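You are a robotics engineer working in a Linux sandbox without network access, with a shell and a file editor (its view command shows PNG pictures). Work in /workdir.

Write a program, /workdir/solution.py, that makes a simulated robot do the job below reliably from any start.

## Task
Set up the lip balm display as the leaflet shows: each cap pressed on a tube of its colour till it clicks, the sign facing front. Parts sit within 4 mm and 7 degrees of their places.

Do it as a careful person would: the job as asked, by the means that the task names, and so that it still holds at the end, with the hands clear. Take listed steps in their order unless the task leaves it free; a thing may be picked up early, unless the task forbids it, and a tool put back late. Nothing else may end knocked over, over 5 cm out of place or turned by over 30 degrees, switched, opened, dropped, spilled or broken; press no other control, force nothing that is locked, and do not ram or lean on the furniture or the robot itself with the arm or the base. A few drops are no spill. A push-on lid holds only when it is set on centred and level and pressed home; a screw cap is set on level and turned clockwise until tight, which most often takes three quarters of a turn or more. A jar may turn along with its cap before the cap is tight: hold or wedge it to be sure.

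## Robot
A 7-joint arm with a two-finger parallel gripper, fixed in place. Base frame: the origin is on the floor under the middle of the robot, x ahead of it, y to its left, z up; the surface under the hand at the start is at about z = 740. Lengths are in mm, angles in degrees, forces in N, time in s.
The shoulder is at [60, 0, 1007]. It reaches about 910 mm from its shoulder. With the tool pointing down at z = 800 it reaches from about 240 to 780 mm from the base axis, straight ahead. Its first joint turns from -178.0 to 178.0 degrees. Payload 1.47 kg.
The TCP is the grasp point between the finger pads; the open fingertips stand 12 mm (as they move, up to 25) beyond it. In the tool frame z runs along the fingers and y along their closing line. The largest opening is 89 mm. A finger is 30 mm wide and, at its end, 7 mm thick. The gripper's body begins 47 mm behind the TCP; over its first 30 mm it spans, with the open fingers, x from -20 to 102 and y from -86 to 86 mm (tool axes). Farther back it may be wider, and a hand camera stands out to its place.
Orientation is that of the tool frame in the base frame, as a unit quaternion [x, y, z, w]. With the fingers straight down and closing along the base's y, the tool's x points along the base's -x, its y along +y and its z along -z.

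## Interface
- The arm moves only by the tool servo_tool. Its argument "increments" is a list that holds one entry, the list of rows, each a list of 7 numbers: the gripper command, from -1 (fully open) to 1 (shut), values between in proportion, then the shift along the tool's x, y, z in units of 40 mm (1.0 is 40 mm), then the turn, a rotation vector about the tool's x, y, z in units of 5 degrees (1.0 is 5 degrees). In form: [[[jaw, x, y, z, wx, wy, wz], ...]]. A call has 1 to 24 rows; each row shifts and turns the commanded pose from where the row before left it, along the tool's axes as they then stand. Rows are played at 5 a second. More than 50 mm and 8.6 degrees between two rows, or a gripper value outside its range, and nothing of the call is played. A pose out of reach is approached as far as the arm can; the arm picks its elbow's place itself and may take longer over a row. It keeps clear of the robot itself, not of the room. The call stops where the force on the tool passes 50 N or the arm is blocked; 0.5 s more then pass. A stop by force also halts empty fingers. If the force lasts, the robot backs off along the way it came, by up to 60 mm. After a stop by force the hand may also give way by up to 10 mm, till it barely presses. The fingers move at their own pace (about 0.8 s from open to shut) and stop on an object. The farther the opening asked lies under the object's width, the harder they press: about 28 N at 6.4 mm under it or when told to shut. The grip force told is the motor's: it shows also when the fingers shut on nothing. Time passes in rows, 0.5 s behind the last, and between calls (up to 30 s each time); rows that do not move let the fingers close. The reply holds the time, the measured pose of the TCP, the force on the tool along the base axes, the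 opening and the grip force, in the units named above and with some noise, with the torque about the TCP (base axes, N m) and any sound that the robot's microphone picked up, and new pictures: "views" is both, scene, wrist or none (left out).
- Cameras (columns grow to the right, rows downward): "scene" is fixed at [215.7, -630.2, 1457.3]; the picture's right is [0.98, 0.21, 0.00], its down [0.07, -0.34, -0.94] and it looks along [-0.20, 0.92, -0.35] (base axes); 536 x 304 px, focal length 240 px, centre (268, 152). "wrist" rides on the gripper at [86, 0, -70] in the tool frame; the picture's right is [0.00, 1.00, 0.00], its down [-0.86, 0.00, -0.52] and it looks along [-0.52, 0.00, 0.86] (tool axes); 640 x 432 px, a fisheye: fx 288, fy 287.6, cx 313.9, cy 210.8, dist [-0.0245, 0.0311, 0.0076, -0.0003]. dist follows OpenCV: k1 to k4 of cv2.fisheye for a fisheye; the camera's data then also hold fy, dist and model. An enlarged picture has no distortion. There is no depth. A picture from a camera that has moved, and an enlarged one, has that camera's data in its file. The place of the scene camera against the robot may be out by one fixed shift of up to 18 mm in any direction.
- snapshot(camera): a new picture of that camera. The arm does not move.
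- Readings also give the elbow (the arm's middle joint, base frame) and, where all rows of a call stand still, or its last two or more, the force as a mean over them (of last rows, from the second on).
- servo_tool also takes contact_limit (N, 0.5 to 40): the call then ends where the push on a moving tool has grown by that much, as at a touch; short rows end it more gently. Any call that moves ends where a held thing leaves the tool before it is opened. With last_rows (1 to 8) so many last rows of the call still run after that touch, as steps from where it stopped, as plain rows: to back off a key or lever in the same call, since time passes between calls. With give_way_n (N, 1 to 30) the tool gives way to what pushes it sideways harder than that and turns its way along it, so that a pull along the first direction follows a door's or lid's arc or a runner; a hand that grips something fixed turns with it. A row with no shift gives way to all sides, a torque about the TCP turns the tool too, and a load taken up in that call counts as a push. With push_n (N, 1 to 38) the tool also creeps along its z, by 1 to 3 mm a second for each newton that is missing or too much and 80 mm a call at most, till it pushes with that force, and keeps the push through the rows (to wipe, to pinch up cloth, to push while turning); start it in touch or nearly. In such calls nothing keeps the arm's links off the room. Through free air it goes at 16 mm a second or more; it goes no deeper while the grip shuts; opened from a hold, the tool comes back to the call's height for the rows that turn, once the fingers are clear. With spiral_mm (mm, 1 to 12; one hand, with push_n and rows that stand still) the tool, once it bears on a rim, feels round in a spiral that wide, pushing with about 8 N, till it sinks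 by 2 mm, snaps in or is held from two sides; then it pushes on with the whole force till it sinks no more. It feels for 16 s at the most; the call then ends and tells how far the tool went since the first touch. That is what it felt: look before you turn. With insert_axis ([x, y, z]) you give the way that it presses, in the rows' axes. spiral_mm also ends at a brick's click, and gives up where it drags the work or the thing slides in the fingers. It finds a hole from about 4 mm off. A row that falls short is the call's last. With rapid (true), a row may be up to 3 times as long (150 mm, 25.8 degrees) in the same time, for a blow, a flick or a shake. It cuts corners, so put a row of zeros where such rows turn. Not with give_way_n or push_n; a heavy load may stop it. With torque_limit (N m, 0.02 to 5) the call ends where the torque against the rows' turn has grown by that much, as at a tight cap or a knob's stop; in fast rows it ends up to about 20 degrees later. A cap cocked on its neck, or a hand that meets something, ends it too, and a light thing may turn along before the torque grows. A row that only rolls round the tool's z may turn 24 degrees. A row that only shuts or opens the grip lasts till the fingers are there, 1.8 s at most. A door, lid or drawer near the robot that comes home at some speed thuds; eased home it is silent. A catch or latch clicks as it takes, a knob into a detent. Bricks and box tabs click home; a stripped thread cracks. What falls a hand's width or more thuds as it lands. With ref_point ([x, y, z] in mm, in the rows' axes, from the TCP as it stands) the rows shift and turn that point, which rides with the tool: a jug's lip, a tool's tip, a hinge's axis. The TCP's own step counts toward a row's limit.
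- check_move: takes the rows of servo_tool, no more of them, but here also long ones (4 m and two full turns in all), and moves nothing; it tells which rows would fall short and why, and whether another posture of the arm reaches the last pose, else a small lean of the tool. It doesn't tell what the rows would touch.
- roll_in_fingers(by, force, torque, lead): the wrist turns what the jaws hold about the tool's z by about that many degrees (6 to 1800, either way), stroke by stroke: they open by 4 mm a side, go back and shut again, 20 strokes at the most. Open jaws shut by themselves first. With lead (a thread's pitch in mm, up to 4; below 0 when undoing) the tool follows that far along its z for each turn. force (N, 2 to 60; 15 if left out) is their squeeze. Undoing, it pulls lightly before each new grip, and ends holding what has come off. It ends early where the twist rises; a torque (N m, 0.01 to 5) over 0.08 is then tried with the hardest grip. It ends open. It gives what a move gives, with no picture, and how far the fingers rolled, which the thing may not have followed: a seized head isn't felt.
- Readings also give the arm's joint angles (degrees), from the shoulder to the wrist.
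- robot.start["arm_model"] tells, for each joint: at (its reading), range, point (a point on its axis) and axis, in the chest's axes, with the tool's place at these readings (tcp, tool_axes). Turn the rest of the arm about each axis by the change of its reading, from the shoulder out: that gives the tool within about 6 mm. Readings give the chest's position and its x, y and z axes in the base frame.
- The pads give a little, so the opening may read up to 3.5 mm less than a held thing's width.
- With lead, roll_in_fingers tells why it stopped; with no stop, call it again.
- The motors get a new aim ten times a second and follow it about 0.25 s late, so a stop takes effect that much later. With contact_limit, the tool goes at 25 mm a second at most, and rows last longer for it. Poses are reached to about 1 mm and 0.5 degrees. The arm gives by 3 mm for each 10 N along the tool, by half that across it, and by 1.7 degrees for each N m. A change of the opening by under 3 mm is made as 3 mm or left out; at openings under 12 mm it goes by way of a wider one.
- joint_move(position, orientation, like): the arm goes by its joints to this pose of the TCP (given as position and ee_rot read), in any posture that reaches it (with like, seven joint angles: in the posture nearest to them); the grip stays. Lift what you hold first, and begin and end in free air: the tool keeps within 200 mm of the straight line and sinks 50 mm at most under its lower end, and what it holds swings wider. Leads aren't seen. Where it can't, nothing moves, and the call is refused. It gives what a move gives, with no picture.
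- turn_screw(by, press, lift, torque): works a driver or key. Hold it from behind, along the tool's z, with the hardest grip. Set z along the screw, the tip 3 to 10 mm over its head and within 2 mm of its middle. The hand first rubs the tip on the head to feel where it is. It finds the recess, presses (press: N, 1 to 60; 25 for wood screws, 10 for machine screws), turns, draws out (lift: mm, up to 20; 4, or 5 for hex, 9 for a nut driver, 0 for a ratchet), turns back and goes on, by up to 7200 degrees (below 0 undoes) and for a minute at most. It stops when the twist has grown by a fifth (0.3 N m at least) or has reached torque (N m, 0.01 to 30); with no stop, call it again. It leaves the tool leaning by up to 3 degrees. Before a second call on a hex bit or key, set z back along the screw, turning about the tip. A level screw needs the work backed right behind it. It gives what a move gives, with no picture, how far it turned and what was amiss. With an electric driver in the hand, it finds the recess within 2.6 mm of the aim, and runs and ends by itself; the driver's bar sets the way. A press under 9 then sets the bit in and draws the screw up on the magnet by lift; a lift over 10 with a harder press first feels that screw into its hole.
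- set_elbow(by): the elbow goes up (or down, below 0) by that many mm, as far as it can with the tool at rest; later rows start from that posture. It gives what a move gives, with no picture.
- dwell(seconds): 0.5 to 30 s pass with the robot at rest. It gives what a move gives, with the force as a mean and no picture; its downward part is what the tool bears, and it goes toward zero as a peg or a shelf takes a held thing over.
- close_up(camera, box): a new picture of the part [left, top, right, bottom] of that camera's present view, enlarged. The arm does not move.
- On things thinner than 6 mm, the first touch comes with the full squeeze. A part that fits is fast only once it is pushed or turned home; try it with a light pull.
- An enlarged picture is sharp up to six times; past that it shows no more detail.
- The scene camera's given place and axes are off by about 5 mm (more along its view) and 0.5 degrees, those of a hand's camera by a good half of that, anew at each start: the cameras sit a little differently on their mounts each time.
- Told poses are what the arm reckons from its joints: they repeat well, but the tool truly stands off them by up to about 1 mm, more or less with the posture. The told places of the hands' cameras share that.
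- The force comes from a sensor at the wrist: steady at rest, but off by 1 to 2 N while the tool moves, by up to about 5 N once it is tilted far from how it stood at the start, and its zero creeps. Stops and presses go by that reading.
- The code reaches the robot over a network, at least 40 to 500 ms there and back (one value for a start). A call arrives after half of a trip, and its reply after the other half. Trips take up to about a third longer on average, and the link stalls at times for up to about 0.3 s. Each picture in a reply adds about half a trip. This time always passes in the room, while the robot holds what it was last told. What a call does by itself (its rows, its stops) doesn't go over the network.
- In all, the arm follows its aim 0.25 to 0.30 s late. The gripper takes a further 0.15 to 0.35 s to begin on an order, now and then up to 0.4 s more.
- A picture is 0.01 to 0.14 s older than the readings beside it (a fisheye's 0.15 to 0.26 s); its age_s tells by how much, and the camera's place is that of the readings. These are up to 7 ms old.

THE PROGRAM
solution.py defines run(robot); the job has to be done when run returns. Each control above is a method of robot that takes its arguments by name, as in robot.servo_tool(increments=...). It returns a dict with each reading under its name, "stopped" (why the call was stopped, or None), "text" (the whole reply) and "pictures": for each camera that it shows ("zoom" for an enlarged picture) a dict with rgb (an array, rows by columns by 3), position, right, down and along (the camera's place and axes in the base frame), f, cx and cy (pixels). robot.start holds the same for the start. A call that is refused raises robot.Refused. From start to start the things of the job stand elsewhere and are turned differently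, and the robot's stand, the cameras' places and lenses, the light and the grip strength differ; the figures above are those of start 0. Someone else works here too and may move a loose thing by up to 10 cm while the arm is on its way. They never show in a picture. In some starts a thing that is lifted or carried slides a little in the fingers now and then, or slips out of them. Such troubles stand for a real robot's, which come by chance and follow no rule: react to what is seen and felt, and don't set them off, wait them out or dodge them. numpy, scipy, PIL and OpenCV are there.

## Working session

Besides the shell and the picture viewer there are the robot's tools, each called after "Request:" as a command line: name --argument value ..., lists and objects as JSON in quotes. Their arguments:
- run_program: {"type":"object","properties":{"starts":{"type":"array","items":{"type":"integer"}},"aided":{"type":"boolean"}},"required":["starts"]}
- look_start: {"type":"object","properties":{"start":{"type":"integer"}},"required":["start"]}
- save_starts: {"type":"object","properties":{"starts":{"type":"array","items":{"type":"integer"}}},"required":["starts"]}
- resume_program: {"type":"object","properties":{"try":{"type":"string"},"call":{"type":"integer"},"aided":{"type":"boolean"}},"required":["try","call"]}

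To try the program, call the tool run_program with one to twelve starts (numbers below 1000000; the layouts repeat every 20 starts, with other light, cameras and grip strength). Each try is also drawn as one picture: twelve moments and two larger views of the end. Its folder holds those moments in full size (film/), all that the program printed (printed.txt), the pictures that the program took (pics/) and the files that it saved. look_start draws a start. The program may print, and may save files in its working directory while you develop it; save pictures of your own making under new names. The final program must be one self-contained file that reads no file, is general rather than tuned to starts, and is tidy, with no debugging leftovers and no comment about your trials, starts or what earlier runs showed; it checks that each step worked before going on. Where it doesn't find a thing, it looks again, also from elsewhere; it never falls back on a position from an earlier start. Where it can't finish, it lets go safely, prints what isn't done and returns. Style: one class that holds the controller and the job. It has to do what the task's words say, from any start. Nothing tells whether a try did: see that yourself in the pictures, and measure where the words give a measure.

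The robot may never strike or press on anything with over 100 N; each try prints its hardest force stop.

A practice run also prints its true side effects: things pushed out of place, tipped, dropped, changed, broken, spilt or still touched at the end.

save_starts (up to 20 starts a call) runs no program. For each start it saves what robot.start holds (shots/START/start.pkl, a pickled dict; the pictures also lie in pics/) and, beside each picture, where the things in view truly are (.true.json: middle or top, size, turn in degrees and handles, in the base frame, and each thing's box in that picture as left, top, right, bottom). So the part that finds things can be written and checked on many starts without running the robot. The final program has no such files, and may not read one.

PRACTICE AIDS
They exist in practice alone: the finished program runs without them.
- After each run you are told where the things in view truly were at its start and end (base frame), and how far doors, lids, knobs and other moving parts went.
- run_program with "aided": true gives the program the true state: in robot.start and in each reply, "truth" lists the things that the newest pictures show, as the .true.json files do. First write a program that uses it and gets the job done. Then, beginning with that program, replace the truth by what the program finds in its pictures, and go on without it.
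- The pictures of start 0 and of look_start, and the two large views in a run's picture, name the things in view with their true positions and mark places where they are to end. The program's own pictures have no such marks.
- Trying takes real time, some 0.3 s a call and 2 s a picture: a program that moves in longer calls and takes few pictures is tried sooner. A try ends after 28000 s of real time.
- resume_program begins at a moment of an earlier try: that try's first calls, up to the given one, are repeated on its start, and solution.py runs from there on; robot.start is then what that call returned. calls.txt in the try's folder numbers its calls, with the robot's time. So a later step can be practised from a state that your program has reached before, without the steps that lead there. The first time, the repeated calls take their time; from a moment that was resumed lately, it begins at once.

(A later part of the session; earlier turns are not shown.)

```bash
cd /workdir && sed -n 1,420p src/50_job.py
```

```text
# ---------------------------------------------------------------- the controller and the job

def alike(a, b):
    return (a.kind, a.colour) == (b.kind, b.colour)


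def ways_to_rest(kind, fallen, may_lean):
    """(ground, tilts, play) for each way in which a part may be found."""
    flat = (4, 4, 0.01, 0.01, 0.01, 6)
    if kind == "sign":
        return [(RESTS[kind], [pose(turn=(lean, 0, 0)) @ on_edge(roll) for lean in (-8, -4, 4, 8)], (4, 4, 0.01, 1.5, 1.5, 6))
                for roll in (0, 90)[:1 + may_lean]]
    if not fallen:
        askew = [(RESTS[kind], [pose(turn=9 * along(a)) for a in range(0, 360, 60)], (4, 4, 0.01, 3, 3, 6))]
        grounds = dict.fromkeys([RESTS[kind]] + GROUNDS[:1 if kind == "post" else None])
        return [(ground, [pose()], flat) for ground in grounds] + askew * (may_lean and kind == "tube")
    leaning = [(GROUNDS[0], [laid(kind, slope) for slope in SLOPES], (4, 4, 1.5, 6, 6, 6))]
    return [(ground, [laid(kind)], flat) for ground in GROUNDS] + leaning * (may_lean and kind != "cap")


def leaflet_steps():
    """The steps in their order; a step's seat is its part's place in the stand's frame."""
    steps = []
    for row, (y, level) in ROWS.items():
        for kind, z in (("tube", level - TUBE_DEPTH), ("cap", level - TUBE_DEPTH + SHOULDER_OF_TUBE)):
            steps += [(f"{colour} {kind} of the {row} row", kind, colour, upright((x, y, z)))
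                      for colour, x in COLUMNS.items()]
    foot = SIZE["stand"][2] - POST_DEPTH
    steps += [("left post", "post", None, upright((-POST_X, POST_Y, foot))),
              ("right post", "post", None, upright((POST_X, POST_Y, foot), 180)),
              ("sign", "sign", None, upright((0, POST_Y, foot + SIZE["post"][2] - SLOT_DEPTH)))]
    return [SimpleNamespace(name=name, kind=kind, colour=colour, seat=seat, done=False)
            for name, kind, colour, seat in steps]


class DisplayJob:
    """A step that goes wrong raises RuntimeError, and is tried again after a new look round."""

    def __init__(self, robot):
        self.robot = robot
        self.steps = leaflet_steps()
        self.stand = new_part("stand")
        self.loose, self.holders = [], {}
        self.rack = None   # its pose, once the sign has been taken from it
        self.held = self.grip = None   # the part in the fingers, and how it was taken
        self.mishaps = []   # the points of the table where parts were lost or set down
        self.setbacks = []   # the hand's poses at those of the present step
        self.heard = ""
        self.read(robot.start)
        self.aim, self.jaws = self.hand, self.opening
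        self.outlook = azimuth(self.hand)   # at which the stand is expected
        self.mount, self.white = np.eye(4), None
        self.lens = self.overview()

    # ------------------------------------------------------------ the arm

    def read(self, reply):
        self.hand = pose(reply["position"])
        self.hand[:3, :3] = Rotation.from_quat(reply["ee_rot"]).as_matrix()
        self.opening, self.joints = reply["gripper_width"], reply["joint angles"]
        self.heard += str(reply.get("heard") or "")

    def play(self, aims, **options):
        """Takes the tool through these poses; tells why it was stopped on the way, if it was."""
        for first in range(0, max(len(aims) - 1, 1), 23):
            rows, start = [], self.aim
            for aim in aims[first:first + 24]:
                change, self.aim = inverse(self.aim) @ aim, aim
                rows.append([1 - 2 * min(self.jaws / FULL_OPENING, 1), *change[:3, 3] / 40, *turn_of(change) / 5])
            reply = self.robot.servo_tool(increments=[np.array(rows).tolist()], **options)
            self.read(reply)
            lag = inverse(self.aim) @ self.hand
            if "on the row's line" in (reply["stopped"] or ""):
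                way = unit((self.aim - start)[:3, 3])
                self.aim = shifted(self.aim, way * (way @ (self.hand - self.aim)[:3, 3]))
            elif reply["stopped"] or "push_n" in options:
                self.aim = self.hand
            elif "contact_limit" in options:
                pass
            elif np.linalg.norm(lag[:3, 3]) > 2:
                self.aim = self.hand
            else:
                self.aim = self.aim @ pose(0.3 * lag[:3, 3], 0.3 * turn_of(lag))
            if reply["stopped"]:
                return reply["stopped"]
        return ""

    def path(self, goal, step):
        """Poses from the present aim to goal, turning the way round that the wrist allows."""
        ends = (self.aim, goal)
        rolls = (self.joints[6] + wrap(wrist_roll(self.aim) - self.joints[6]), wrist_roll(goal))
        yaws = [azimuth(end) - roll for end, roll in zip(ends, rolls)]
        start, stop = [np.r_[end[:3, 3], yaw, turn_of(inverse(hand_pose((0, 0, 0), yaw)) @ end)]
                       for end, yaw in zip(ends, yaws)]
        way = stop - start
        count = int(max(np.linalg.norm(way[:3]) / step, (abs(way[3]) + np.linalg.norm(way[4:])) / 7.5)) + 1
        return [within_reach(hand_pose(at[:3], at[3]) @ pose(turn=at[4:]))
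                for at in np.linspace(start, stop, count + 1)[1:]]

    def follow(self, aims):
        """Through free air."""
        stop = self.play(aims + aims[-1:])
        if "left the tool" in stop and not self.held:
            self.move(aims[-1])
        elif stop or np.linalg.norm((self.hand - aims[-1])[:3, 3]) > 10:
            raise RuntimeError(f"a move fell short ({stop or 'out of reach'})")

    def move(self, goal, step=35.0):
        self.follow(self.path(goal, step))

    def feel_to(self, goal, step=2.0, limit=5.0):
        """Slowly, up to a touch; tells if there was one."""
        return self.play(self.path(goal, step), contact_limit=limit)

    def set_jaws(self, opening):
        self.jaws = opening
        self.play([self.aim] * 3)

    def unwind(self):
        """Brings the arm, high over the table, to its plain posture; in stages where there is no way in one."""
        self.play(self.path(raised(self.aim, max(HIGH - self.aim[2, 3], 0)), 25))
        plain, share = np.array([azimuth(self.aim), *PLAIN_JOINTS]), 1.0
        for _ in range(12):
            joints = self.joints + share * (plain - self.joints)
            goal = arm_pose(self.robot.start["arm_model"], joints)
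            try:
                self.read(self.robot.joint_move(position=[*goal[:2, 3], max(goal[2, 3], HIGH)], like=joints.tolist(),
                                                orientation=Rotation.from_matrix(goal[:3, :3]).as_quat().tolist()))
                self.aim = self.hand
                if share == 1:
                    return
                share = 1.0
            except self.robot.Refused:
                share *= 0.6

    def flip_wrist(self, hand):
        """Goes to that pose, raised high over the table, with the wrist bent upward."""
        self.unwind()
        self.move(hand_pose((*hand[:2, 3] - 60 * along(azimuth(hand))[:2], hand[2, 3] + 40), azimuth(hand), 30), 20)
        self.read(self.robot.joint_move(position=raised(hand, 40)[:3, 3].tolist(), like=[azimuth(hand), *FLIPPED_JOINTS],
                                        orientation=Rotation.from_matrix(hand[:3, :3]).as_quat().tolist()))
        self.aim = self.hand

    def bulk(self):
        """Points through the hand and its load, in the tool frame."""
        if not self.held:
            return hand_points()
        _, low, high = box_of(self.held)
        load = grid(*[np.linspace(a, b, 2 + int((b - a) / 15)) for a, b in zip(low, high)])
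        return np.vstack([hand_points(), apply(self.grip.hold, load)])

    def overhead(self, hand):
        """That pose, raised till the hand and its load pass over everything."""
        tops = [corners_of(box)[:, 2].max() for box in self.obstacles()] + [TABLE + SIZE["post"][2] + 5]
        return raised(hand, max(max(tops) + 15 - apply(hand, self.bulk())[:, 2].min(), 0))

    def travel(self, goal, flip=False):
        """Up, across and down; an arm that has become twisted is first unwound."""
        above, start = self.overhead(goal), self.overhead(self.aim)
        if start[2, 3] > self.aim[2, 3] + 1:
            self.play(self.path(start, 25))
        if flip:
            self.flip_wrist(above)
        elif abs(self.joints[2]) > 30 or abs(self.joints[4]) > 80 or self.joints[5] < 10 or self.hand[2, 3] < start[2, 3] - 10:
            self.unwind()
        self.move(above, 20 if self.held else 35)
        if above[2, 3] > goal[2, 3] + 1:
            self.move(goal, 20)

    def carry(self, goal):
        """Takes the held part to goal gently, and low over what lies on the way."""
        aims, boxes = [self.aim] + self.path(goal, 14), self.obstacles()
        needs = [max(TABLE + 32 - points[:, 2].min(), 0, *[headroom(points, box, 12) for box in boxes])
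                 for points in (apply(aim, self.bulk()) for aim in aims)]
        lifts = [max(need - 12 * max(abs(i - j) - 1, 0) for j, need in enumerate(needs)) for i in range(len(aims))]
        self.move(raised(self.aim, lifts[0]), 12)
        self.follow([raised(aim, lift) for aim, lift in zip(aims[1:], lifts[1:])])
        if lifts[-1] > 1:
            self.move(goal, 8)

    def parts(self):
        return self.loose + [self.seated(step) for step in self.steps if step.done]

    def steps_of_stand(self):
        if self.stand.pose is None:
            return []
        place, low, high = box_of(self.stand)
        return [(place, low, np.array([*high[:2], ROWS["front"][1]])), (place, np.array([low[0], STEP_Y, 0]), high)]

    def terrain(self):
        """The boxes of the stand and the holders."""
        return self.steps_of_stand() + [(place, low + (1.5, 1.5, 0), high - (1.5, 1.5, 0))
                                        for place, low, high in map(box_of, self.holders.values())]

    def obstacles(self, but=None):
        """The boxes of all that stands on the table, but for the parts at that pose."""
        return self.terrain() + [box_of(part) for part in self.parts() if but is None or gap(part.pose, but) > 8]

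    # ------------------------------------------------------------ the camera

    def screens(self):
        """The boxes of what may block the camera's view."""
        held = [box_of(self.held, self.hand @ self.grip.hold)] if self.held else []
        return self.steps_of_stand() + [box_of(part) for part in self.parts()] + held

    def overview(self):
        picture = self.robot.snapshot(camera="wrist")["pictures"]["wrist"]
        white = table_colour(picture["rgb"]) if self.white is None else self.white
        return make_view(picture, self.mount, white, self.hand, self.opening, self.screens())

    def close_up(self, points, margin):
        """An enlarged picture of these points, with a margin (mm) round them."""
        points = np.atleast_2d(points)
        camera = self.hand @ inverse(self.lens.hand) @ self.lens.told @ self.mount
        pixels = project(self.lens, points, camera)
        pads = self.lens.focal[0] * np.arctan(margin / np.linalg.norm(points - camera[:3, 3], axis=1))[:, None]
        low, high = (pixels - pads).min(0), (pixels + pads).max(0)
        size = np.array(self.lens.image.shape[1::-1])
        half = min(max((high - low).max() / 2, 45), 200)
        middle = np.clip((low + high) / 2, half, size - half)
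        box = np.r_[middle - half, middle + half].astype(int).tolist()
        picture = self.robot.close_up(camera="wrist", box=box)["pictures"]["zoom"]
        return make_view(picture, self.mount, self.white, self.hand, self.opening, self.screens())

    def viewpoint(self, point, yaw, distance, pitch):
        """The hand's pose that has the point in the middle of the picture."""
        hand = hand_pose((0, 0, 0), yaw, pitch)
        eye = hand @ inverse(self.lens.hand) @ self.lens.told
        return shifted(hand, point - apply(eye, (0, 0, distance)))

    def cover(self, part, hand):
        """How badly the camera sees the part with the hand there: for the stand, or going by setbacks."""
        eye = (hand @ inverse(self.lens.hand) @ self.lens.told)[:3, 3]
        setbacks = sum(gap(hand, other) < 80 and np.linalg.norm(turn_of(inverse(hand) @ other)) < 35 for other in self.setbacks)
        return behind(corners_of(box_of(part)), self.steps_of_stand(), eye).mean() + setbacks / 3

    def look_from(self, part, point, *sides):
        """Takes the camera to where it looks down at that point of the part from about one of these headings."""
        hands = [(abs(turn) / 20 + steep, self.overhead(self.viewpoint(point, side + turn + back, 250, pitch)))
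                 for side in sides for turn in span(60, 20) for back, pitch, steep in ((0, 0, 0), (0, 30, 5), (180, 60, 0))]
        self.travel(min(hands, key=lambda choice: choice[0] + strain(choice[1], []) + 10 * self.cover(part, choice[1]))[1])

    def stations(self, middle, spots=()):
        """Goes to one viewpoint after another round that azimuth, and over the spots, with an overview from each."""
        self.jaws = 0 if self.held else OPEN
        hands = [hand_pose(SHOULDER + radius * along(middle + turn) + 73 * UP, middle + turn, pitch)
                 for turn, radius, pitch in STATIONS]
        hands[2:2] = [self.overhead(within_reach(self.viewpoint(spot, azimuth(pose(spot)) + turn, 340, 15)))
                      for spot in spots for turn in (-100, 0, 100)]
        for hand in hands:
            try:
                self.travel(hand)
            except (RuntimeError, self.robot.Refused):
                self.unwind()
            yield self.overview()

    # ------------------------------------------------------------ finding things

    def find_stand(self, hunch=0.4):
        """Looks round the present outlook, and turns toward anything aside that fits better than the hunch."""
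        for view in self.stations(self.outlook):
            for spot in blobs(view, "brown", 60, 220):
                places = [upright((*spot[:2], TABLE), yaw) for yaw in range(0, 360, 6)]
                place, quality = locate(view, self.stand, places, grid(span(48, 4), span(48, 4), [0]), 4,
                                        (10, 10, 10, 0.01, 0.01, 5))
                if quality > hunch and abs(azimuth(place) - self.outlook) > 20:
                    self.outlook = np.clip(azimuth(place), -90, 90)
                    return self.find_stand(quality + 0.03)
                if quality > (0.55 if self.stand.pose is not None and gap(place, self.stand.pose) < 10 else 0.7):
                    self.stand.pose, self.outlook = upright((*place[:2, 3], TABLE), heading(place[:3, 0])), azimuth(place)
                    self.white = table_colour(view.rgb) if self.white is None else self.white
                    return
        self.outlook = (self.outlook + 155) % 180 - 90 if self.stand.pose is None else azimuth(self.stand.pose)
        raise RuntimeError("the stand is not in sight")

    def calibrate_camera(self):
        middle, views = self.stand.pose[:3, 3] + 20 * UP, []
        for roll, distance, pitch in ((-120, 270, 0), (-40, 230, 0), (40, 250, 25), (120, 230, 0)):
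            self.travel(self.viewpoint(middle, azimuth(self.stand.pose) - roll, distance, pitch))
            views.append(self.close_up(middle, 115))
        result = calibrate(views, self.stand)
        if result is None:
            raise RuntimeError("the views of the stand don't agree")
        self.mount, self.stand.pose = result

    def seated(self, step):
        return new_part(step.kind, step.colour, self.stand.pose @ step.seat, SINKS[step.kind] * (step.kind != "cap"))

    def missing(self, sort):
        """Whether fewer such parts are known than are still needed."""
        return sum(alike(part, sort) for part in self.loose) < sum(alike(step, sort) and not step.done for step in self.steps)

    def recognise(self, view, sort, spot, radius, step, others, yaws=None, fallen=False):
        """The part of that sort which fits best within radius of the spot, clear of the others. It may rest
        in its holder, on any ground that is there or against something; the spot is 25 mm over its ground."""
        kind, eye = sort.kind, view.camera[:3, 3]
        if kind == "sign" and fallen:
            return new_part(kind) if any(other.kind == kind for other in others) else fallen_sign(view)
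        if yaws is None and kind == "sign" and self.rack is not None:
            yaws = heading(self.rack[:3, 0]) + grid((0, 180), span(8, 4)).sum(1)
        elif yaws is None and kind == "sign":
            yaws = heading(spot - eye) - 90 + span(76, 4)
        elif yaws is None:
            yaws = range(0, 360, 8 if kind == "post" else 12) if fallen or kind == "post" else [0]
        best, merit = new_part(kind, sort.colour), 0
        for (colour, level, sunk), tilts, play in ways_to_rest(kind, fallen, bool(self.mishaps)):
            middle = eye + (spot - eye) * (TABLE + level + 25 - eye[2]) / (spot[2] - eye[2])
            shifts = grid(span(radius, step), span(radius, step), [0]) + (*middle[:2], 0)
            part, leaning = new_part(kind, sort.colour, sunk=sunk), fallen and len(tilts) > 1
            part.at_home = (colour, level, sunk) == RESTS[kind] and not fallen
            shifts = shifts[leaning | self.allows(part, shifts, level, others)]
            if not len(shifts) or ground_share(view, colour, middle - (25 - sunk) * UP, 15, radius + 8) < 0.06:
                continue
            places = [upright((0, 0, TABLE + level), yaw) @ tilt for yaw in yaws for tilt in tilts]
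            part.pose, part.quality = locate(view, part, places, shifts, step, play, count=7 if kind == "sign" else 3)
            if leaning and kind == "post" and part.quality > 0.3:
                part.pose, part.quality = settle(view, part)
            if not part.at_home and behind(axis_of(part), [box_of(other) for other in others], eye).mean() > 0.6:
                continue
            share = ground_share(view, colour, ground_under(part) + sunk * UP, 14)
            score = part.quality + 0.3 * share + 0.05 * part.at_home - 0.05 * leaning
            if score > merit and (self.leans(part, others) if leaning else self.allows(part, middle_of(part)[None], level, others)[0]):
                best, merit = part, score
            if merit > 1.05:
                break
        return best

    def allows(self, part, points, level, others):
        """Under which of the points the part can rest at that level: clear of the others, and in its holder
        or on the ground there. A post is astray only where one may have been left."""
        flat, holder = points * (1, 1, 0), self.holders.get(HOLDERS[part.kind])
        possible = np.ones(len(points), bool)
        for other in others:
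            possible &= distance(flat + middle_of(other)[2] * UP, box_of(other)) > 6
        if part.kind == "sign" and self.rack is not None:
            return possible & (abs(apply(inverse(self.rack), points)[:, 1] - RACK_SLOT[1]) < 8 + SIZE["sign"][0] / 16)
        if part.at_home:
            return possible & (holder is None or levels_at(points, [box_of(holder)]) > 0)
        if part.kind == "post":
            possible &= np.any([np.linalg.norm(flat - spot * (1, 1, 0), axis=1) < 220 for spot in self.mishaps], 0)
        return possible & (levels_at(points, self.terrain()) == level)

    def leans(self, part, others):
        """Whether the part, with one end on the table, touches something and passes through nothing."""
        nearest = min(distance(axis_of(part), box).min() for box in self.terrain() + [box_of(other) for other in others])
        return 2 < nearest < 13 and abs(ground_under(part)[2] - TABLE) < 5 and lying(part)

    def finds(self, overview, views, sort, fallen, anywhere):
        """What might be parts of that sort at the overview's patches of its colour or in the rack, on the stand
        and by other parts only if anywhere; views gathers the close-ups taken for it."""
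        shade, least, most, radius = PATCHES[sort.kind]
        likeliest = self.mishaps[-1] if fallen and self.mishaps else self.stand.pose[:3, 3]
        spots = blobs(overview, shade or sort.colour, least, most)
        if sort.kind == "sign" and fallen:
            spots += blobs(overview, "wood", least, 2 * most)
        spots.sort(key=lambda spot: np.linalg.norm(spot - likeliest))
        if shade and not fallen and "rack" in self.holders:
            spots.insert(0, self.holders["rack"].pose[:3, 3] + 30 * UP)
        tall = [box for box in self.obstacles() if box[2][2] > 25 and sort.colour and not anywhere]
        found = []
        for spot in spots:
            if gap(pose(spot), self.stand.pose) > KIT_RADIUS or any(distance(spot, box) < 8 for box in tall):
                continue
            for _ in range(3):
                if not self.missing(sort):
                    return
                rim = ring(spot, radius + 15, 8)[0]
                if not any(inside(view, rim).all() for view in views):
                    views.append(self.close_up(spot, 115))
                view = next((view for view in views if inside(view, rim).all()), views[-1])
                view.boxes = self.screens()
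                part = self.recognise(view, sort, spot, radius, 2.5, self.parts() + found, fallen=fallen)
                if part.quality > 0.5 and not inside(view, corners_of(box_of(part))).all():
                    part = self.look_closer(part, 20, self.parts() + found)[1]
                if part.quality < 0.5 or not inside(overview, corners_of(box_of(part))).all():
                    break
                found.append(part)
                yield part

    def take_stock(self):
        """Finds the loose parts and their holders, from one viewpoint after another till none is missing. A part
        that is astray or fits poorly counts once it has shown at the same place from two viewpoints, or
        if nothing better turns up."""
        known, self.holders, self.loose, hunches = self.holders, {}, [], []
        sorts = [new_part(kind, colour) for kind in ("tube", "cap") for colour in COLUMNS] + [new_part("post"), new_part("sign")]
        for count, overview in enumerate(self.stations(azimuth(self.stand.pose), self.mishaps[-1:])):
            views, earlier = [], list(hunches)
            for fallen, sort in [(False, sort) for sort in sorts] + [(True, sort) for sort in sorts if count]:
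                for part in self.finds(overview, views, sort, fallen, count > 0):
                    twins = [other for other in earlier if alike(other, part) and lying(other) == lying(part)
                             and np.linalg.norm(middle_of(other) - middle_of(part)) < 3 + SIZE[part.kind][2] / 15]
                    if part.quality > (0.82 if part.at_home else 0.9 if part.kind == "sign" else 1) or any(part.quality + twin.quality > 1.3 for twin in twins):
                        self.loose.append(max(twins + [part], key=lambda part: part.quality))
                    else:
                        hunches.append(part)
                if not fallen:
                    self.find_holder(overview, HOLDERS[sort.kind], known)
            self.loose = [part for part in self.loose if not part.at_home or self.allows(part, middle_of(part)[None], 0, [])[0]]
            if not any(self.missing(sort) for sort in sorts):
                break
        for part in sorted(hunches, key=lambda part: -part.quality):
            if part.quality > 0.85 and self.missing(part) and all(gap(part.pose, other.pose) > 10 for other in self.loose):
                self.loose.append(part)
        self.holders = known | self.holders

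    def find_holder(self, view, kind, known):
        """Looks for a holder that hasn't been found yet: under its parts, and where it was known to be."""
        seeds = [part for part in self.loose if part.at_home and HOLDERS[part.kind] == kind][:2] + [known.get(kind)]
        holder = new_part(kind, HOLDER_COLOURS[kind])
        for seed in seeds if kind not in self.holders else []:
            if seed is not None:
                view.boxes = self.screens()
                places = [upright((*seed.pose[:2, 3], TABLE), yaw) for yaw in range(0, 180, 5)]
                holder.pose, quality = locate(view, holder, places, grid(span(68, 4), span(68, 4), [0]), 4,
                                              (10, 10, 0.01, 0.01, 0.01, 5))
                if quality > 0.58:
                    self.holders[kind] = holder
                    return
```

```bash
cd /workdir && sed -n 420,908p src/50_job.py
```

```text
                    return

    def look_closer(self, part, radius, others):
        """A close-up of the part, and the best fit in it within radius."""
        view = self.close_up(corners_of(box_of(part)), radius + 8)
        if astray(part):
            return view, refit_sign(view, part, radius)
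        if lying(part):
            yaws = heading(part.pose[:3, 2]) + grid((0, 180) if part.kind == "tube" else (0,), span(radius, 6)).sum(1)
        else:
            yaws = heading(part.pose[:3, 0]) + {"post": grid(range(0, 360, 90), span(6, 6)).sum(1),
                                                "sign": span(radius / 3, 2)}.get(part.kind, np.zeros(1))
        return view, self.recognise(view, part, ground_under(part) + 25 * UP, radius, 1.5, others, yaws, lying(part))

    def sight(self, part, radius):
        """Looks at a loose part again and puts its pose right; gives the picture."""
        view, found = self.look_closer(part, radius, [other for other in self.parts() if other is not part])
        if lying(part) and not astray(part) and abs(lean_of(part.pose) - 90) > 4:   # its slope doesn't show from every side
            place, quality = locate(view, part, [part.pose], grid(span(4, 1), span(4, 1), [0]), 1, (2, 2, 0.5, 1, 1, 1))
            if quality > found.quality - 0.1:
                found.pose, found.quality = place, quality
        if found.quality < (0.5 if astray(part) else 0.6):
            raise RuntimeError(f"the {part.kind} is not where it was")
        on_its_head = not (standing(part) or lying(part) or astray(part))
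        part.pose, part.sunk = end_for_end(found) if on_its_head else found.pose, found.sunk
        return view

    # ------------------------------------------------------------ handling

    def easiest(self, places, grip):
        """(strain, place) of the place where a part, held so, is easiest to set."""
        return min(((strain(place @ inverse(grip.hold), self.obstacles(place), grip.opening, grip.may_flip), place)
                    for place in places),
                   key=lambda choice: choice[0], default=(np.inf, None))

    def choose_grip(self, part, places):
        """The easiest grip that takes the part and can set it at one of places(hold), or None."""
        boxes, least, best = self.obstacles(part.pose), np.inf, None
        options = [(grip.cost + strain(grip.hand, boxes, grip.opening, grip.may_flip) + 12 * self.cover(part, grip.hand), grip)
                   for grip in grips(part)]
        for cost, grip in sorted(options, key=lambda option: option[0]):
            if cost >= least or best and TURNS[part.kind] < 90 and not lying(part):
                break
            cost += self.easiest(places(grip.hold), grip)[0]
            if cost < least:
                least, best = cost, grip
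        return best

    def pick(self, part, *choices):
        """Takes the part for the first of the choices (see choose_grip) that it can be gripped for, looking
        at it on the way and again just before the fingers go round it. Gives that choice's places, or None
        if there is no such grip or the part turns out to stand the other way up."""
        def plan():
            return next(((grip, places) for places in choices if (grip := self.choose_grip(part, places))), (None, None))
        self.jaws, is_sign = OPEN, part.kind == "sign"
        grip, places = plan()
        if is_sign and self.rack is not None:
            self.look_from(part, middle_of(part), *sides_to_read(part))
        elif grip is None or is_sign:
            self.look_from(part, middle_of(part), *(heading(part.pose[:3, 1]) + np.array([0, 180])))
        else:
            self.travel(self.overhead(grip.hand))
        view = self.sight(part, 24)
        doubtful = part.kind in FAINTEST_HOLLOW and not lying(part) and not part.sunk and (self.mishaps or not part.at_home)
        if (doubtful or is_sign and self.rack is not None) and right_way_round(view, part) < (-0.3 if is_sign else -0.02):
            part.pose, part.at_home = end_for_end(part), False
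            return None
        grip, places = plan()
        if grip is None:
            return None
        self.jaws = grip.opening
        if np.linalg.norm(turn_of(inverse(grip.hand) @ self.aim)) > 20 or gap(grip.hand, self.aim) > 30:
            self.travel(self.overhead(grip.hand), flipped(grip.hand))
        self.move(backed(grip.hand, corners_of(box_of(part))[:, 2].max() + 16 - lowest(grip.hand)), 20)
        self.sight(part, 3 if is_sign else 10)
        self.grip = min(grips(part), key=lambda other: np.linalg.norm((other.hand - grip.hand) * (100, 100, 100, 1)))
        if self.easiest(places(self.grip.hold), self.grip)[0] == np.inf:
            raise RuntimeError(f"the {part.kind} needs another grip")
        self.take(part)
        return places(self.grip.hold)

    def take(self, part):
        """Lowers the fingers round the part, shuts them and lifts it."""
        hand, thin = self.grip.hand, edgewise(part, self.grip)
        self.move(backed(hand, self.aim[2, 3] - hand[2, 3] - 8), 10)
        if self.feel_to(backed(hand, -6), 1, 3) if thin else self.feel_to(hand, 4 if standing(part) else 2):
            if self.hand[2, 3] > hand[2, 3] + 3:
                raise RuntimeError(f"the fingers met something on the way to the {part.kind}")
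            self.move(backed(self.aim, fingertip(self.grip.width) - fingertip(self.jaws) if thin else 1.5))
        self.set_jaws(0)
        if part.kind == "sign" and self.rack is None:
            self.rack = upright((*part.pose[:2, 3], TABLE), heading(part.pose[:3, 0])) @ pose((0, -RACK_SLOT[1], 0))
        self.held, self.loose = part, [other for other in self.loose if other is not part]
        self.grip.hold = pose((inverse(self.hand) @ hand)[:3, 3] * (1, 0, 1)) @ self.grip.hold
        if part.kind == "post":   # the jaws square it
            self.grip.hold = self.grip.hold @ upright((0, 0, 0), (heading(self.grip.hold[1]) + 45) % 90 - 45)
        self.check_hold()
        lift, part.sunk = part.sunk + 8, 0
        self.move(raised(self.aim, lift), 5)

    def release(self):
        """Opens the fingers and draws them up clear of the part."""
        part, self.held = self.held, None
        self.set_jaws(self.grip.opening)
        top = corners_of(box_of(part, self.hand @ self.grip.hold))[:, 2].max()
        self.move(raised(self.aim, top + 16 - lowest(self.hand)), 8)

    def holding(self):
        return self.held is not None and WIDTHS[self.held.kind] / 2 < self.opening < self.grip.width + 3

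    def check_hold(self):
        if not self.holding():
            raise RuntimeError(f"the {self.held.kind} is not in the fingers")

    def measure_hold(self, view):
        """Finds how the part sits in the fingers: much as it was taken, or slid down."""
        self.check_hold()
        place = view.hand @ self.grip.hold
        if astray(self.held):   # it may have swung about the fingertips
            frame = view.hand @ pose((0, 0, fingertip(self.grip.width)))
            places = [swung(place, frame[:3, 3], swing * frame[:3, 1]) for swing in span(12, 3)]
            found, quality = locate(view, self.held, places, grid(span(9, 1), [0], span(6, 1)) @ frame[:3, :3].T, 1,
                                    (2, 1, 2, 1.5, 3, 1.5), frame)
            self.grip.hold = inverse(view.hand) @ found
            return quality
        frame = upright(apply(view.hand, (0, 0, GRIPS[self.held.kind][1])), hand_yaw(view.hand))
        for drops, play in ((np.arange(0, 12, 0.7), 1.0), (np.zeros(1), 0.1)):
            shifts = grid(span(6, 0.5), span(1.4, 0.7), -drops) @ frame[:3, :3].T
            found, quality = locate(view, self.held, [place], shifts, 0.7, (1, 0.5, play, 0.3, 0.3, 0.4), frame, 1)
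            if found[2, 3] < place[2, 3] - 2:
                break
        self.grip.hold = inverse(view.hand) @ found
        return quality

    def measure_stand(self, view):
        place, quality = locate(view, self.stand, [self.stand.pose], grid(span(4, 1), span(4, 1), [0]), 1,
                                (2, 2, 0.01, 0.01, 0.01, 0.3), count=1)
        if quality < 0.4:
            raise RuntimeError("the stand is not where it was")
        self.stand.pose = place

    def measure_seated(self, view, step):
        """The pose of the step's part in the stand, or None if it isn't there."""
        part = self.seated(step)
        part.pose, quality = locate(view, part, [part.pose], grid(span(3, 1), span(3, 1), [0]), 1,
                                    (2, 2, 0.01, 0.5, 0.5, 2), count=2)
        fits = quality > (0.8 if part.kind == "sign" else 0.5)
        return part.pose if fits and (part.kind != "cap" or covers_neck(view, part)) else None

    def measure_seat(self, step, seat, view):
        """The seat, put right by the picture of the stand, or of the tube that a cap goes on."""
        if step.kind == "cap":
            tube = self.measure_seated(view, self.steps[self.steps.index(step) - len(COLUMNS)])
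            if tube is None:
                raise RuntimeError("the tube is not in its hole")
            target = apply(tube, (0, 0, SIZE["tube"][2] - 3))
        else:
            self.measure_stand(view)
            target = (self.stand.pose @ step.seat)[:3, 3]
        return shifted(seat, (target - seat[:3, 3]) * (1, 1, 0))

    def measure_slot(self, seat, view):
        """The sign's seat in the rack, put right by the picture."""
        place, quality = locate(view, new_part("empty rack", "wood"), [self.rack @ upright((0, 0, 0), a) for a in span(6, 2)],
                                grid(span(16, 1.6), span(16, 1.6), [0]), 1.6, (3, 3, 0.01, 0.01, 0.01, 2))
        if quality < 0.4:
            raise RuntimeError("the rack is not where it was")
        self.rack = place
        return min(slot_places(place, range(0, 360, 90)), key=lambda other: np.linalg.norm(turn_of(inverse(seat) @ other)))

    def find_hole(self, goal, depth):
        """Tries the held part at goal, then at points round it, till it sinks in; tells if it did."""
        for offset in np.vstack([np.zeros(3), ring((0, 0, 0), 0.8, 6)[0], ring((0, 0, 0), 1.6, 10)[0], ring((0, 0, 0), 2.4, 12)[0]]):
            aim = shifted(goal, offset)
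            self.move(raised(aim, self.hand[2, 3] + 2.5 - aim[2, 3]), 8)
            self.feel_to(raised(aim, -3))
            if self.hand[2, 3] - goal[2, 3] < depth / 2:
                return True
            self.check_hold()
        return False

    def insert(self, seat, depth, aside, measure):
        """Looks at the held part, over its seat and that far aside, and at the seat in one picture (measure puts
        the seat right by it). Sets it in and lets go; tells if it was felt to be home."""
        part, goal = self.held, seat @ inverse(self.grip.hold)
        rim = ring(foot_of(part, seat) + depth * UP, 25, 8)[0]
        self.carry(shifted(goal, (depth + 20) * UP + aside))
        for _ in range(2):
            view = self.close_up(np.vstack([corners_of(box_of(part, self.hand @ self.grip.hold)), rim]), 8)
            self.measure_hold(view)
            goal = measure(seat, view) @ inverse(self.grip.hold)
            if self.find_hole(goal, depth):
                home, part.pose = abs(self.hand[2, 3] - goal[2, 3]) < 2.5, self.hand @ self.grip.hold
                self.release()
                return home
            self.move(raised(self.aim, goal[2, 3] + depth + 20 - self.aim[2, 3]), 8)
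            self.move(shifted(self.aim, aside))
        raise RuntimeError(f"the {part.kind} won't go in")

    def set_in(self, step):
        """Sets the held part into the step's seat; tells if it was felt to be home."""
        seat = self.easiest(all_turns(step.kind, self.seated(step).pose), self.grip)[1]
        aside = -22 * self.stand.pose[:3, 1] * (step.kind == "sign")   # so that no post shows behind it
        return self.insert(seat, SINKS[step.kind], aside, partial(self.measure_seat, step))

    def set_in_rack(self, places):
        """Sets the held sign into the rack at the easiest of these places."""
        sign, (cost, seat) = self.held, self.easiest(places, self.grip)
        if cost == np.inf:
            raise RuntimeError("the sign can't be set into the rack")
        goal = seat @ inverse(self.grip.hold)
        self.travel(self.overhead(goal), flipped(goal))
        self.insert(seat, SIZE["rack"][2] - RESTS["sign"][1], 22 * self.rack[:3, 1], self.measure_slot)
        sign.pose = raised(sign.pose, TABLE + RESTS["sign"][1] - foot_of(sign)[2])
        sign.sunk, sign.at_home = RESTS["sign"][2], True
        self.loose.append(sign)

    def press_home(self, step, place):
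        """Presses the part down with the shut fingertips, a cap till it clicks, and checks its height."""
        top = apply(place, (0, 0, SIZE[step.kind][2]))
        touch = hand_pose(top + FINGERTIP * UP, hand_yaw(self.hand))
        self.move(raised(touch, 16))
        self.set_jaws(0)
        for force in (18, 24, 30) if step.kind == "cap" else (8,):
            self.move(raised(touch, 5 if step.kind == "cap" else 14), 5)
            self.feel_to(raised(touch, -GIVE * force - 3), 1, force)
            if "snap" in self.heard:
                break
        height = self.hand[2, 3] - touch[2, 3]
        self.move(raised(touch, 20), 8)
        self.set_jaws(OPEN)
        if height > 3.5:
            raise RuntimeError(f"the {step.kind} stands {height:.0f} mm too high")

    def inspect(self, step):
        """The part's pose in its seat, seen from above, or None if it isn't there."""
        return self.measure_seated(self.close_up(corners_of(box_of(self.seated(step))), 15), step)

    def survey(self):
        """Points of the table round the stand, and for each: how far it is from the known things, and how
        far from the table's edge and anything else."""
        middle, boxes = self.stand.pose[:3, 3], self.obstacles()
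        points = grid(span(340, 10), span(340, 10), [0]) + middle
        room, bare = np.min([distance(points, box) for box in boxes], 0), False
        for roll in (-80, 80):
            self.travel(self.viewpoint(middle - 60 * along(azimuth(self.stand.pose)), azimuth(self.stand.pose) - roll, 380, 10))
            view = self.overview()
            bare |= (sample(colour_map(view, "lit"), project(view, points)) > 0.9) & ~hidden(view, points, SHOULDER)
        known = (bare | (room < 35)).reshape(int(np.sqrt(len(points))), -1)
        return points, room, 10 * distance_transform_edt(np.pad(known, 1))[1:-1, 1:-1].ravel()

    def free_spots(self):
        """Some spots of bare table by the stand and well inside the table's edge, those with the most room first."""
        points, room, margin = self.survey()
        reach = np.linalg.norm((points - SHOULDER)[:, :2], axis=1)
        usable = (room > 35) & (margin > 45) & (reach > 260) & (reach < gap(self.stand.pose, pose(SHOULDER)) + 80)
        merit = np.minimum(room, 80) + np.minimum(margin, 90) / 2 - np.linalg.norm(points - self.stand.pose[:3, 3], axis=1) / 4
        chosen = []
        for spot in points[usable][np.argsort(-merit[usable])]:
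            if all(np.linalg.norm(spot - other) > 45 for other in chosen):
                chosen.append(spot)
        return chosen[:10]

    def room_at(self, spots, part, posing):
        """places(hold) for leaving the part at one of the spots, with the hand short of what is behind the stand."""
        outward, boxes = along(azimuth(self.stand.pose)), self.obstacles(part.pose)

        def fits(place, hold):
            beyond = (apply(place @ inverse(hold), hand_points()) - self.stand.pose[:3, 3]) @ outward
            return beyond.max() < 130 and min(distance(axis_of(part, place), box).min() for box in boxes) > 25
        return lambda hold: [place for spot in spots for place in posing(part, hold, spot) if fits(place, hold)]

    def set_down(self, places):
        """Lowers the held part at the easiest of these places till it rests, and lets go."""
        cost, place = self.easiest(places, self.grip)
        if cost == np.inf:
            raise RuntimeError(f"there is no room to set the {self.held.kind} down")
        goal = place @ inverse(self.grip.hold)
        self.travel(self.overhead(goal))
        self.check_hold()
        if not self.feel_to(raised(goal, 6), 5):
            self.feel_to(raised(goal, -8), 1, 3)
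        if self.hand[2, 3] > goal[2, 3] + 15:
            raise RuntimeError("something is in the way")
        self.mishaps.append(np.array([*place[:2, 3], TABLE]))
        self.release()
        return place

    def look_at_ends(self, part):
        """Finds which way round a cap or a post lies."""
        evidence = 0.0
        for side in heading(part.pose[:3, 2]) + np.array([180, 0, 90, 270]):
            if abs(evidence) < 0.15:
                self.look_from(part, middle_of(part) + SIZE[part.kind][2] / 2 * along(side), side)
                evidence += right_way_round(self.sight(part, 18), part)
        if evidence < 0:
            part.pose = end_for_end(part)

    def stand_up(self, part):
        """Moves a part to bare table, as far upright as one grip allows; tells if there was such a grip."""
        spots = self.free_spots()
        if lying(part) and part.kind != "tube":
            self.look_at_ends(part)
        places = self.pick(part, self.room_at(spots, part, righted_places), self.room_at(spots, part, moved_places))
        if places:
            part.pose = self.set_down(places)
            spot = (*middle_of(part)[:2], TABLE)
            if standing(part):
                part.pose = upright(spot, heading(part.pose[:3, 0]))
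            elif lying(part):
                part.pose = upright(spot, heading(part.pose[:3, 2])) @ laid(part.kind)
            self.loose.append(part)
        return bool(places)

    def slide_sign(self, sign, places):
        """Draws the sign, with the shut fingertips on its middle, to where it lies flat and can be gripped for the places."""
        points, _, margin = self.survey()
        unsafe, middle, boxes = points[margin == 0], middle_of(sign), self.terrain()
        flat = raised(flattened(sign, sign.pose), TABLE + SIZE["sign"][1] / 2 - middle[2])
        face = apply(flat, grid(span(66, 11), [0], np.linspace(0, SIZE["sign"][2], 8)))
        self.loose = [other for other in self.loose if other is not sign]
        for shift in sorted(grid(span(200, 20), span(200, 20), [0]), key=np.linalg.norm):
            overlaps = [np.count_nonzero(levels_at(face + share * shift, boxes)) for share in np.linspace(0, 1, 12)]
            sign.pose = shifted(flat, shift)
            if (not overlaps[-1] and max(overlaps) <= overlaps[0] + 2 and distance(unsafe, box_of(sign)).min(initial=99) > 20
                    and self.choose_grip(sign, places)):
                break
        else:
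            raise RuntimeError("there is no room to slide the sign")
        self.jaws = 0
        hands = [hand_pose(middle + FINGERTIP * UP, azimuth(flat) + roll) for roll in span(120, 30)]
        touch = min(hands, key=lambda hand: sum(strain(shifted(hand, 8 * UP + at * shift), self.obstacles(), 0) for at in (0, 0.5, 1)))
        self.travel(raised(touch, 25))
        self.feel_to(raised(touch, -6), 1.5, 3)
        self.play(self.path(shifted(self.aim, shift), 3), push_n=4)
        self.move(raised(self.aim, 30), 8)
        self.mishaps.append(foot_of(sign))
        self.loose.append(sign)

    def roll_upright(self, spots):
        """Turns the sign, held by a top corner, upright in the fingers by rolling it on the table at one of the spots."""
        boxes, edge = self.obstacles(), grid(span(66, 11), [0], [0])
        places = [place for spot in spots for yaw in range(0, 360, 30) for place in [upright(spot, yaw)]
                  if min(distance(apply(place, edge), box).min() for box in boxes) > 15]
        paths = [(sum(strain(hand, boxes) for hand in path[::12]) + index / 10, place, path) for index, place in enumerate(places)
                 for path in [rolling_path(self.grip.hold, place)]]
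        cost, place, path = min(paths, key=lambda choice: choice[0], default=(np.inf, None, None))
        if cost == np.inf:
            raise RuntimeError("there is no room to turn the sign")
        self.travel(raised(path[0], 12))
        self.check_hold()
        self.feel_to(raised(path[0], -8), 1, 2)
        self.play([raised(hand, 2) for hand in path[2:]], contact_limit=25)
        self.feel_to(raised(self.aim, -12), 1, 10)
        self.grip.hold = inverse(self.hand) @ shifted(place, (self.hand - path[-1])[:3, 3] * (1, 1, 0))
        self.move(raised(self.aim, 30), 8)

    def stand_sign_up(self, sign):
        """Moves the sign to the rack: upright if one grip allows, else on a short edge, to be rolled upright from there."""
        if self.rack is None:
            raise RuntimeError("the sign is not in its rack")
        upright_places, on_end = slot_places(self.rack, [0]), slot_places(self.rack, [90, 270])
        if sign.sunk and lying(sign):
            spots = self.free_spots()
            if self.pick(sign, lambda hold: on_end * by_top_corner(hold)):
                self.roll_upright(spots)
                self.set_in_rack(upright_places)
        elif places := self.pick(sign, lambda hold: upright_places, lambda hold: on_end):
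            self.set_in_rack(places)
        elif not self.choose_grip(sign, lambda hold: upright_places + on_end):
            self.slide_sign(sign, lambda hold: on_end)

    def make_room(self, part):
        """Moves the part's nearest neighbour out of the fingers' way."""
        near = [(distance(axis_of(part), box_of(other)).min(), other) for other in self.loose
                if other is not part and other.kind != "sign"]
        apart, neighbour = min(near, key=lambda item: item[0], default=(np.inf, None))
        if apart < 40:
            self.stand_up(neighbour)

    def fetch(self, step, stray_first):
        """Takes a part for the step: the nearest of those astray, or of those in their holders."""
        parts = [part for part in self.loose if alike(part, step)]
        if not parts:
            raise RuntimeError(f"no {step.kind} is in sight")
        part = min(parts, key=lambda part: (part.at_home == stray_first, gap(part.pose, pose(SHOULDER))))
        for _ in range(7):
            if standing(part) and not astray(part) and self.pick(part, lambda hold: all_turns(step.kind, self.seated(step).pose)):
                return
            if part.kind == "sign":
                self.stand_sign_up(part)
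            elif not self.stand_up(part):
                self.make_room(part)
        raise RuntimeError(f"the {step.kind} can't be gripped for its place")

    def look_at_seat(self, step):
        """Goes over the step's seat, to see it from the front; the part's pose in it, or None."""
        point = middle_of(self.seated(step)) + SIZE[step.kind][2] / 2 * UP
        yaws = heading(self.stand.pose[:3, 0]) + np.array([-90, -60, -120, -30, -150])
        hands = [hand_pose(point + 60 * UP, yaw) for yaw in yaws]
        self.travel(self.overhead(next(hand for hand in hands if abs(wrist_roll(hand)) < WRIST_ROLL)))
        return self.inspect(step)

    def put_down(self):
        """Leaves the held part on bare table, or the sign in the rack."""
        part = self.held
        if part.kind == "sign":
            self.set_in_rack(slot_places(self.rack, range(0, 360, 90)))
        else:
            self.set_down(self.room_at(self.free_spots(), part, moved_places)(self.grip.hold))

    # ------------------------------------------------------------ the job

    def get_clear(self):
        """Rises over everything, with open fingers unless they hold a part."""
        if not self.holding():
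            if self.held:
                self.mishaps.append(np.array([*self.hand[:2, 3], TABLE]))
            self.held = None
            self.set_jaws(self.grip.opening if self.grip else OPEN)
        self.play(self.path(self.overhead(self.aim), 10))
        self.unwind()

    def prepare(self, attempt):
        if not attempt:
            self.unwind()
        self.find_stand()
        self.calibrate_camera()
        self.take_stock()

    def do_step(self, step, attempt):
        """On a later attempt it first finds out how things stand; every second time, a part that is
        still held is put down and taken anew, as is a sign that was on its way to the rack."""
        home = False
        if attempt:
            self.find_stand()
        else:
            self.heard = ""
        if self.held and (attempt % 2 == 0 or astray(self.held)):
            self.put_down()
        if self.held or not attempt or self.look_at_seat(step) is None:
            if attempt and not self.held:
                self.take_stock()
            if not self.held:
                self.fetch(step, attempt < 3)
            home = self.set_in(step)
        place = self.look_at_seat(step) if step.kind == "sign" else self.inspect(step)
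        if place is None:
            raise RuntimeError(f"the {step.kind} is not in its place")
        if "snap" not in self.heard if step.kind == "cap" else not home:
            self.press_home(step, place)
        if step.kind == "cap" and "snap" not in self.heard:
            if attempt < 2:
                raise RuntimeError("the cap did not click")
            print(f"{step.name}: it is down as far as it goes, but no click was heard")
        step.done = True

    def persist(self, name, action, *arguments):
        """Tries the action again after each setback; tells whether it came to its end."""
        self.setbacks = []
        for attempt in range(ATTEMPTS):
            try:
                if attempt:
                    self.get_clear()
                action(*arguments, attempt)
                return True
            except (RuntimeError, self.robot.Refused) as setback:
                print(f"{name}: {setback}")
                self.setbacks += [] if self.held else [self.hand]
                self.aim = self.hand if isinstance(setback, self.robot.Refused) else self.aim
        return False

    def withdraw(self, attempt):
        if self.held:
            self.put_down()
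        self.travel(raised(self.overhead(self.aim), 40))

    def run(self):
        if self.persist("looking round", self.prepare):
            for step in self.steps:
                if not self.persist(step.name, self.do_step, step):
                    break
        self.persist("withdrawing", self.withdraw)
        undone = [step.name for step in self.steps if not step.done]
        print("Not done: " + ", ".join(undone) if undone else "The display is set up.")


def run(robot):
    DisplayJob(robot).run()
```

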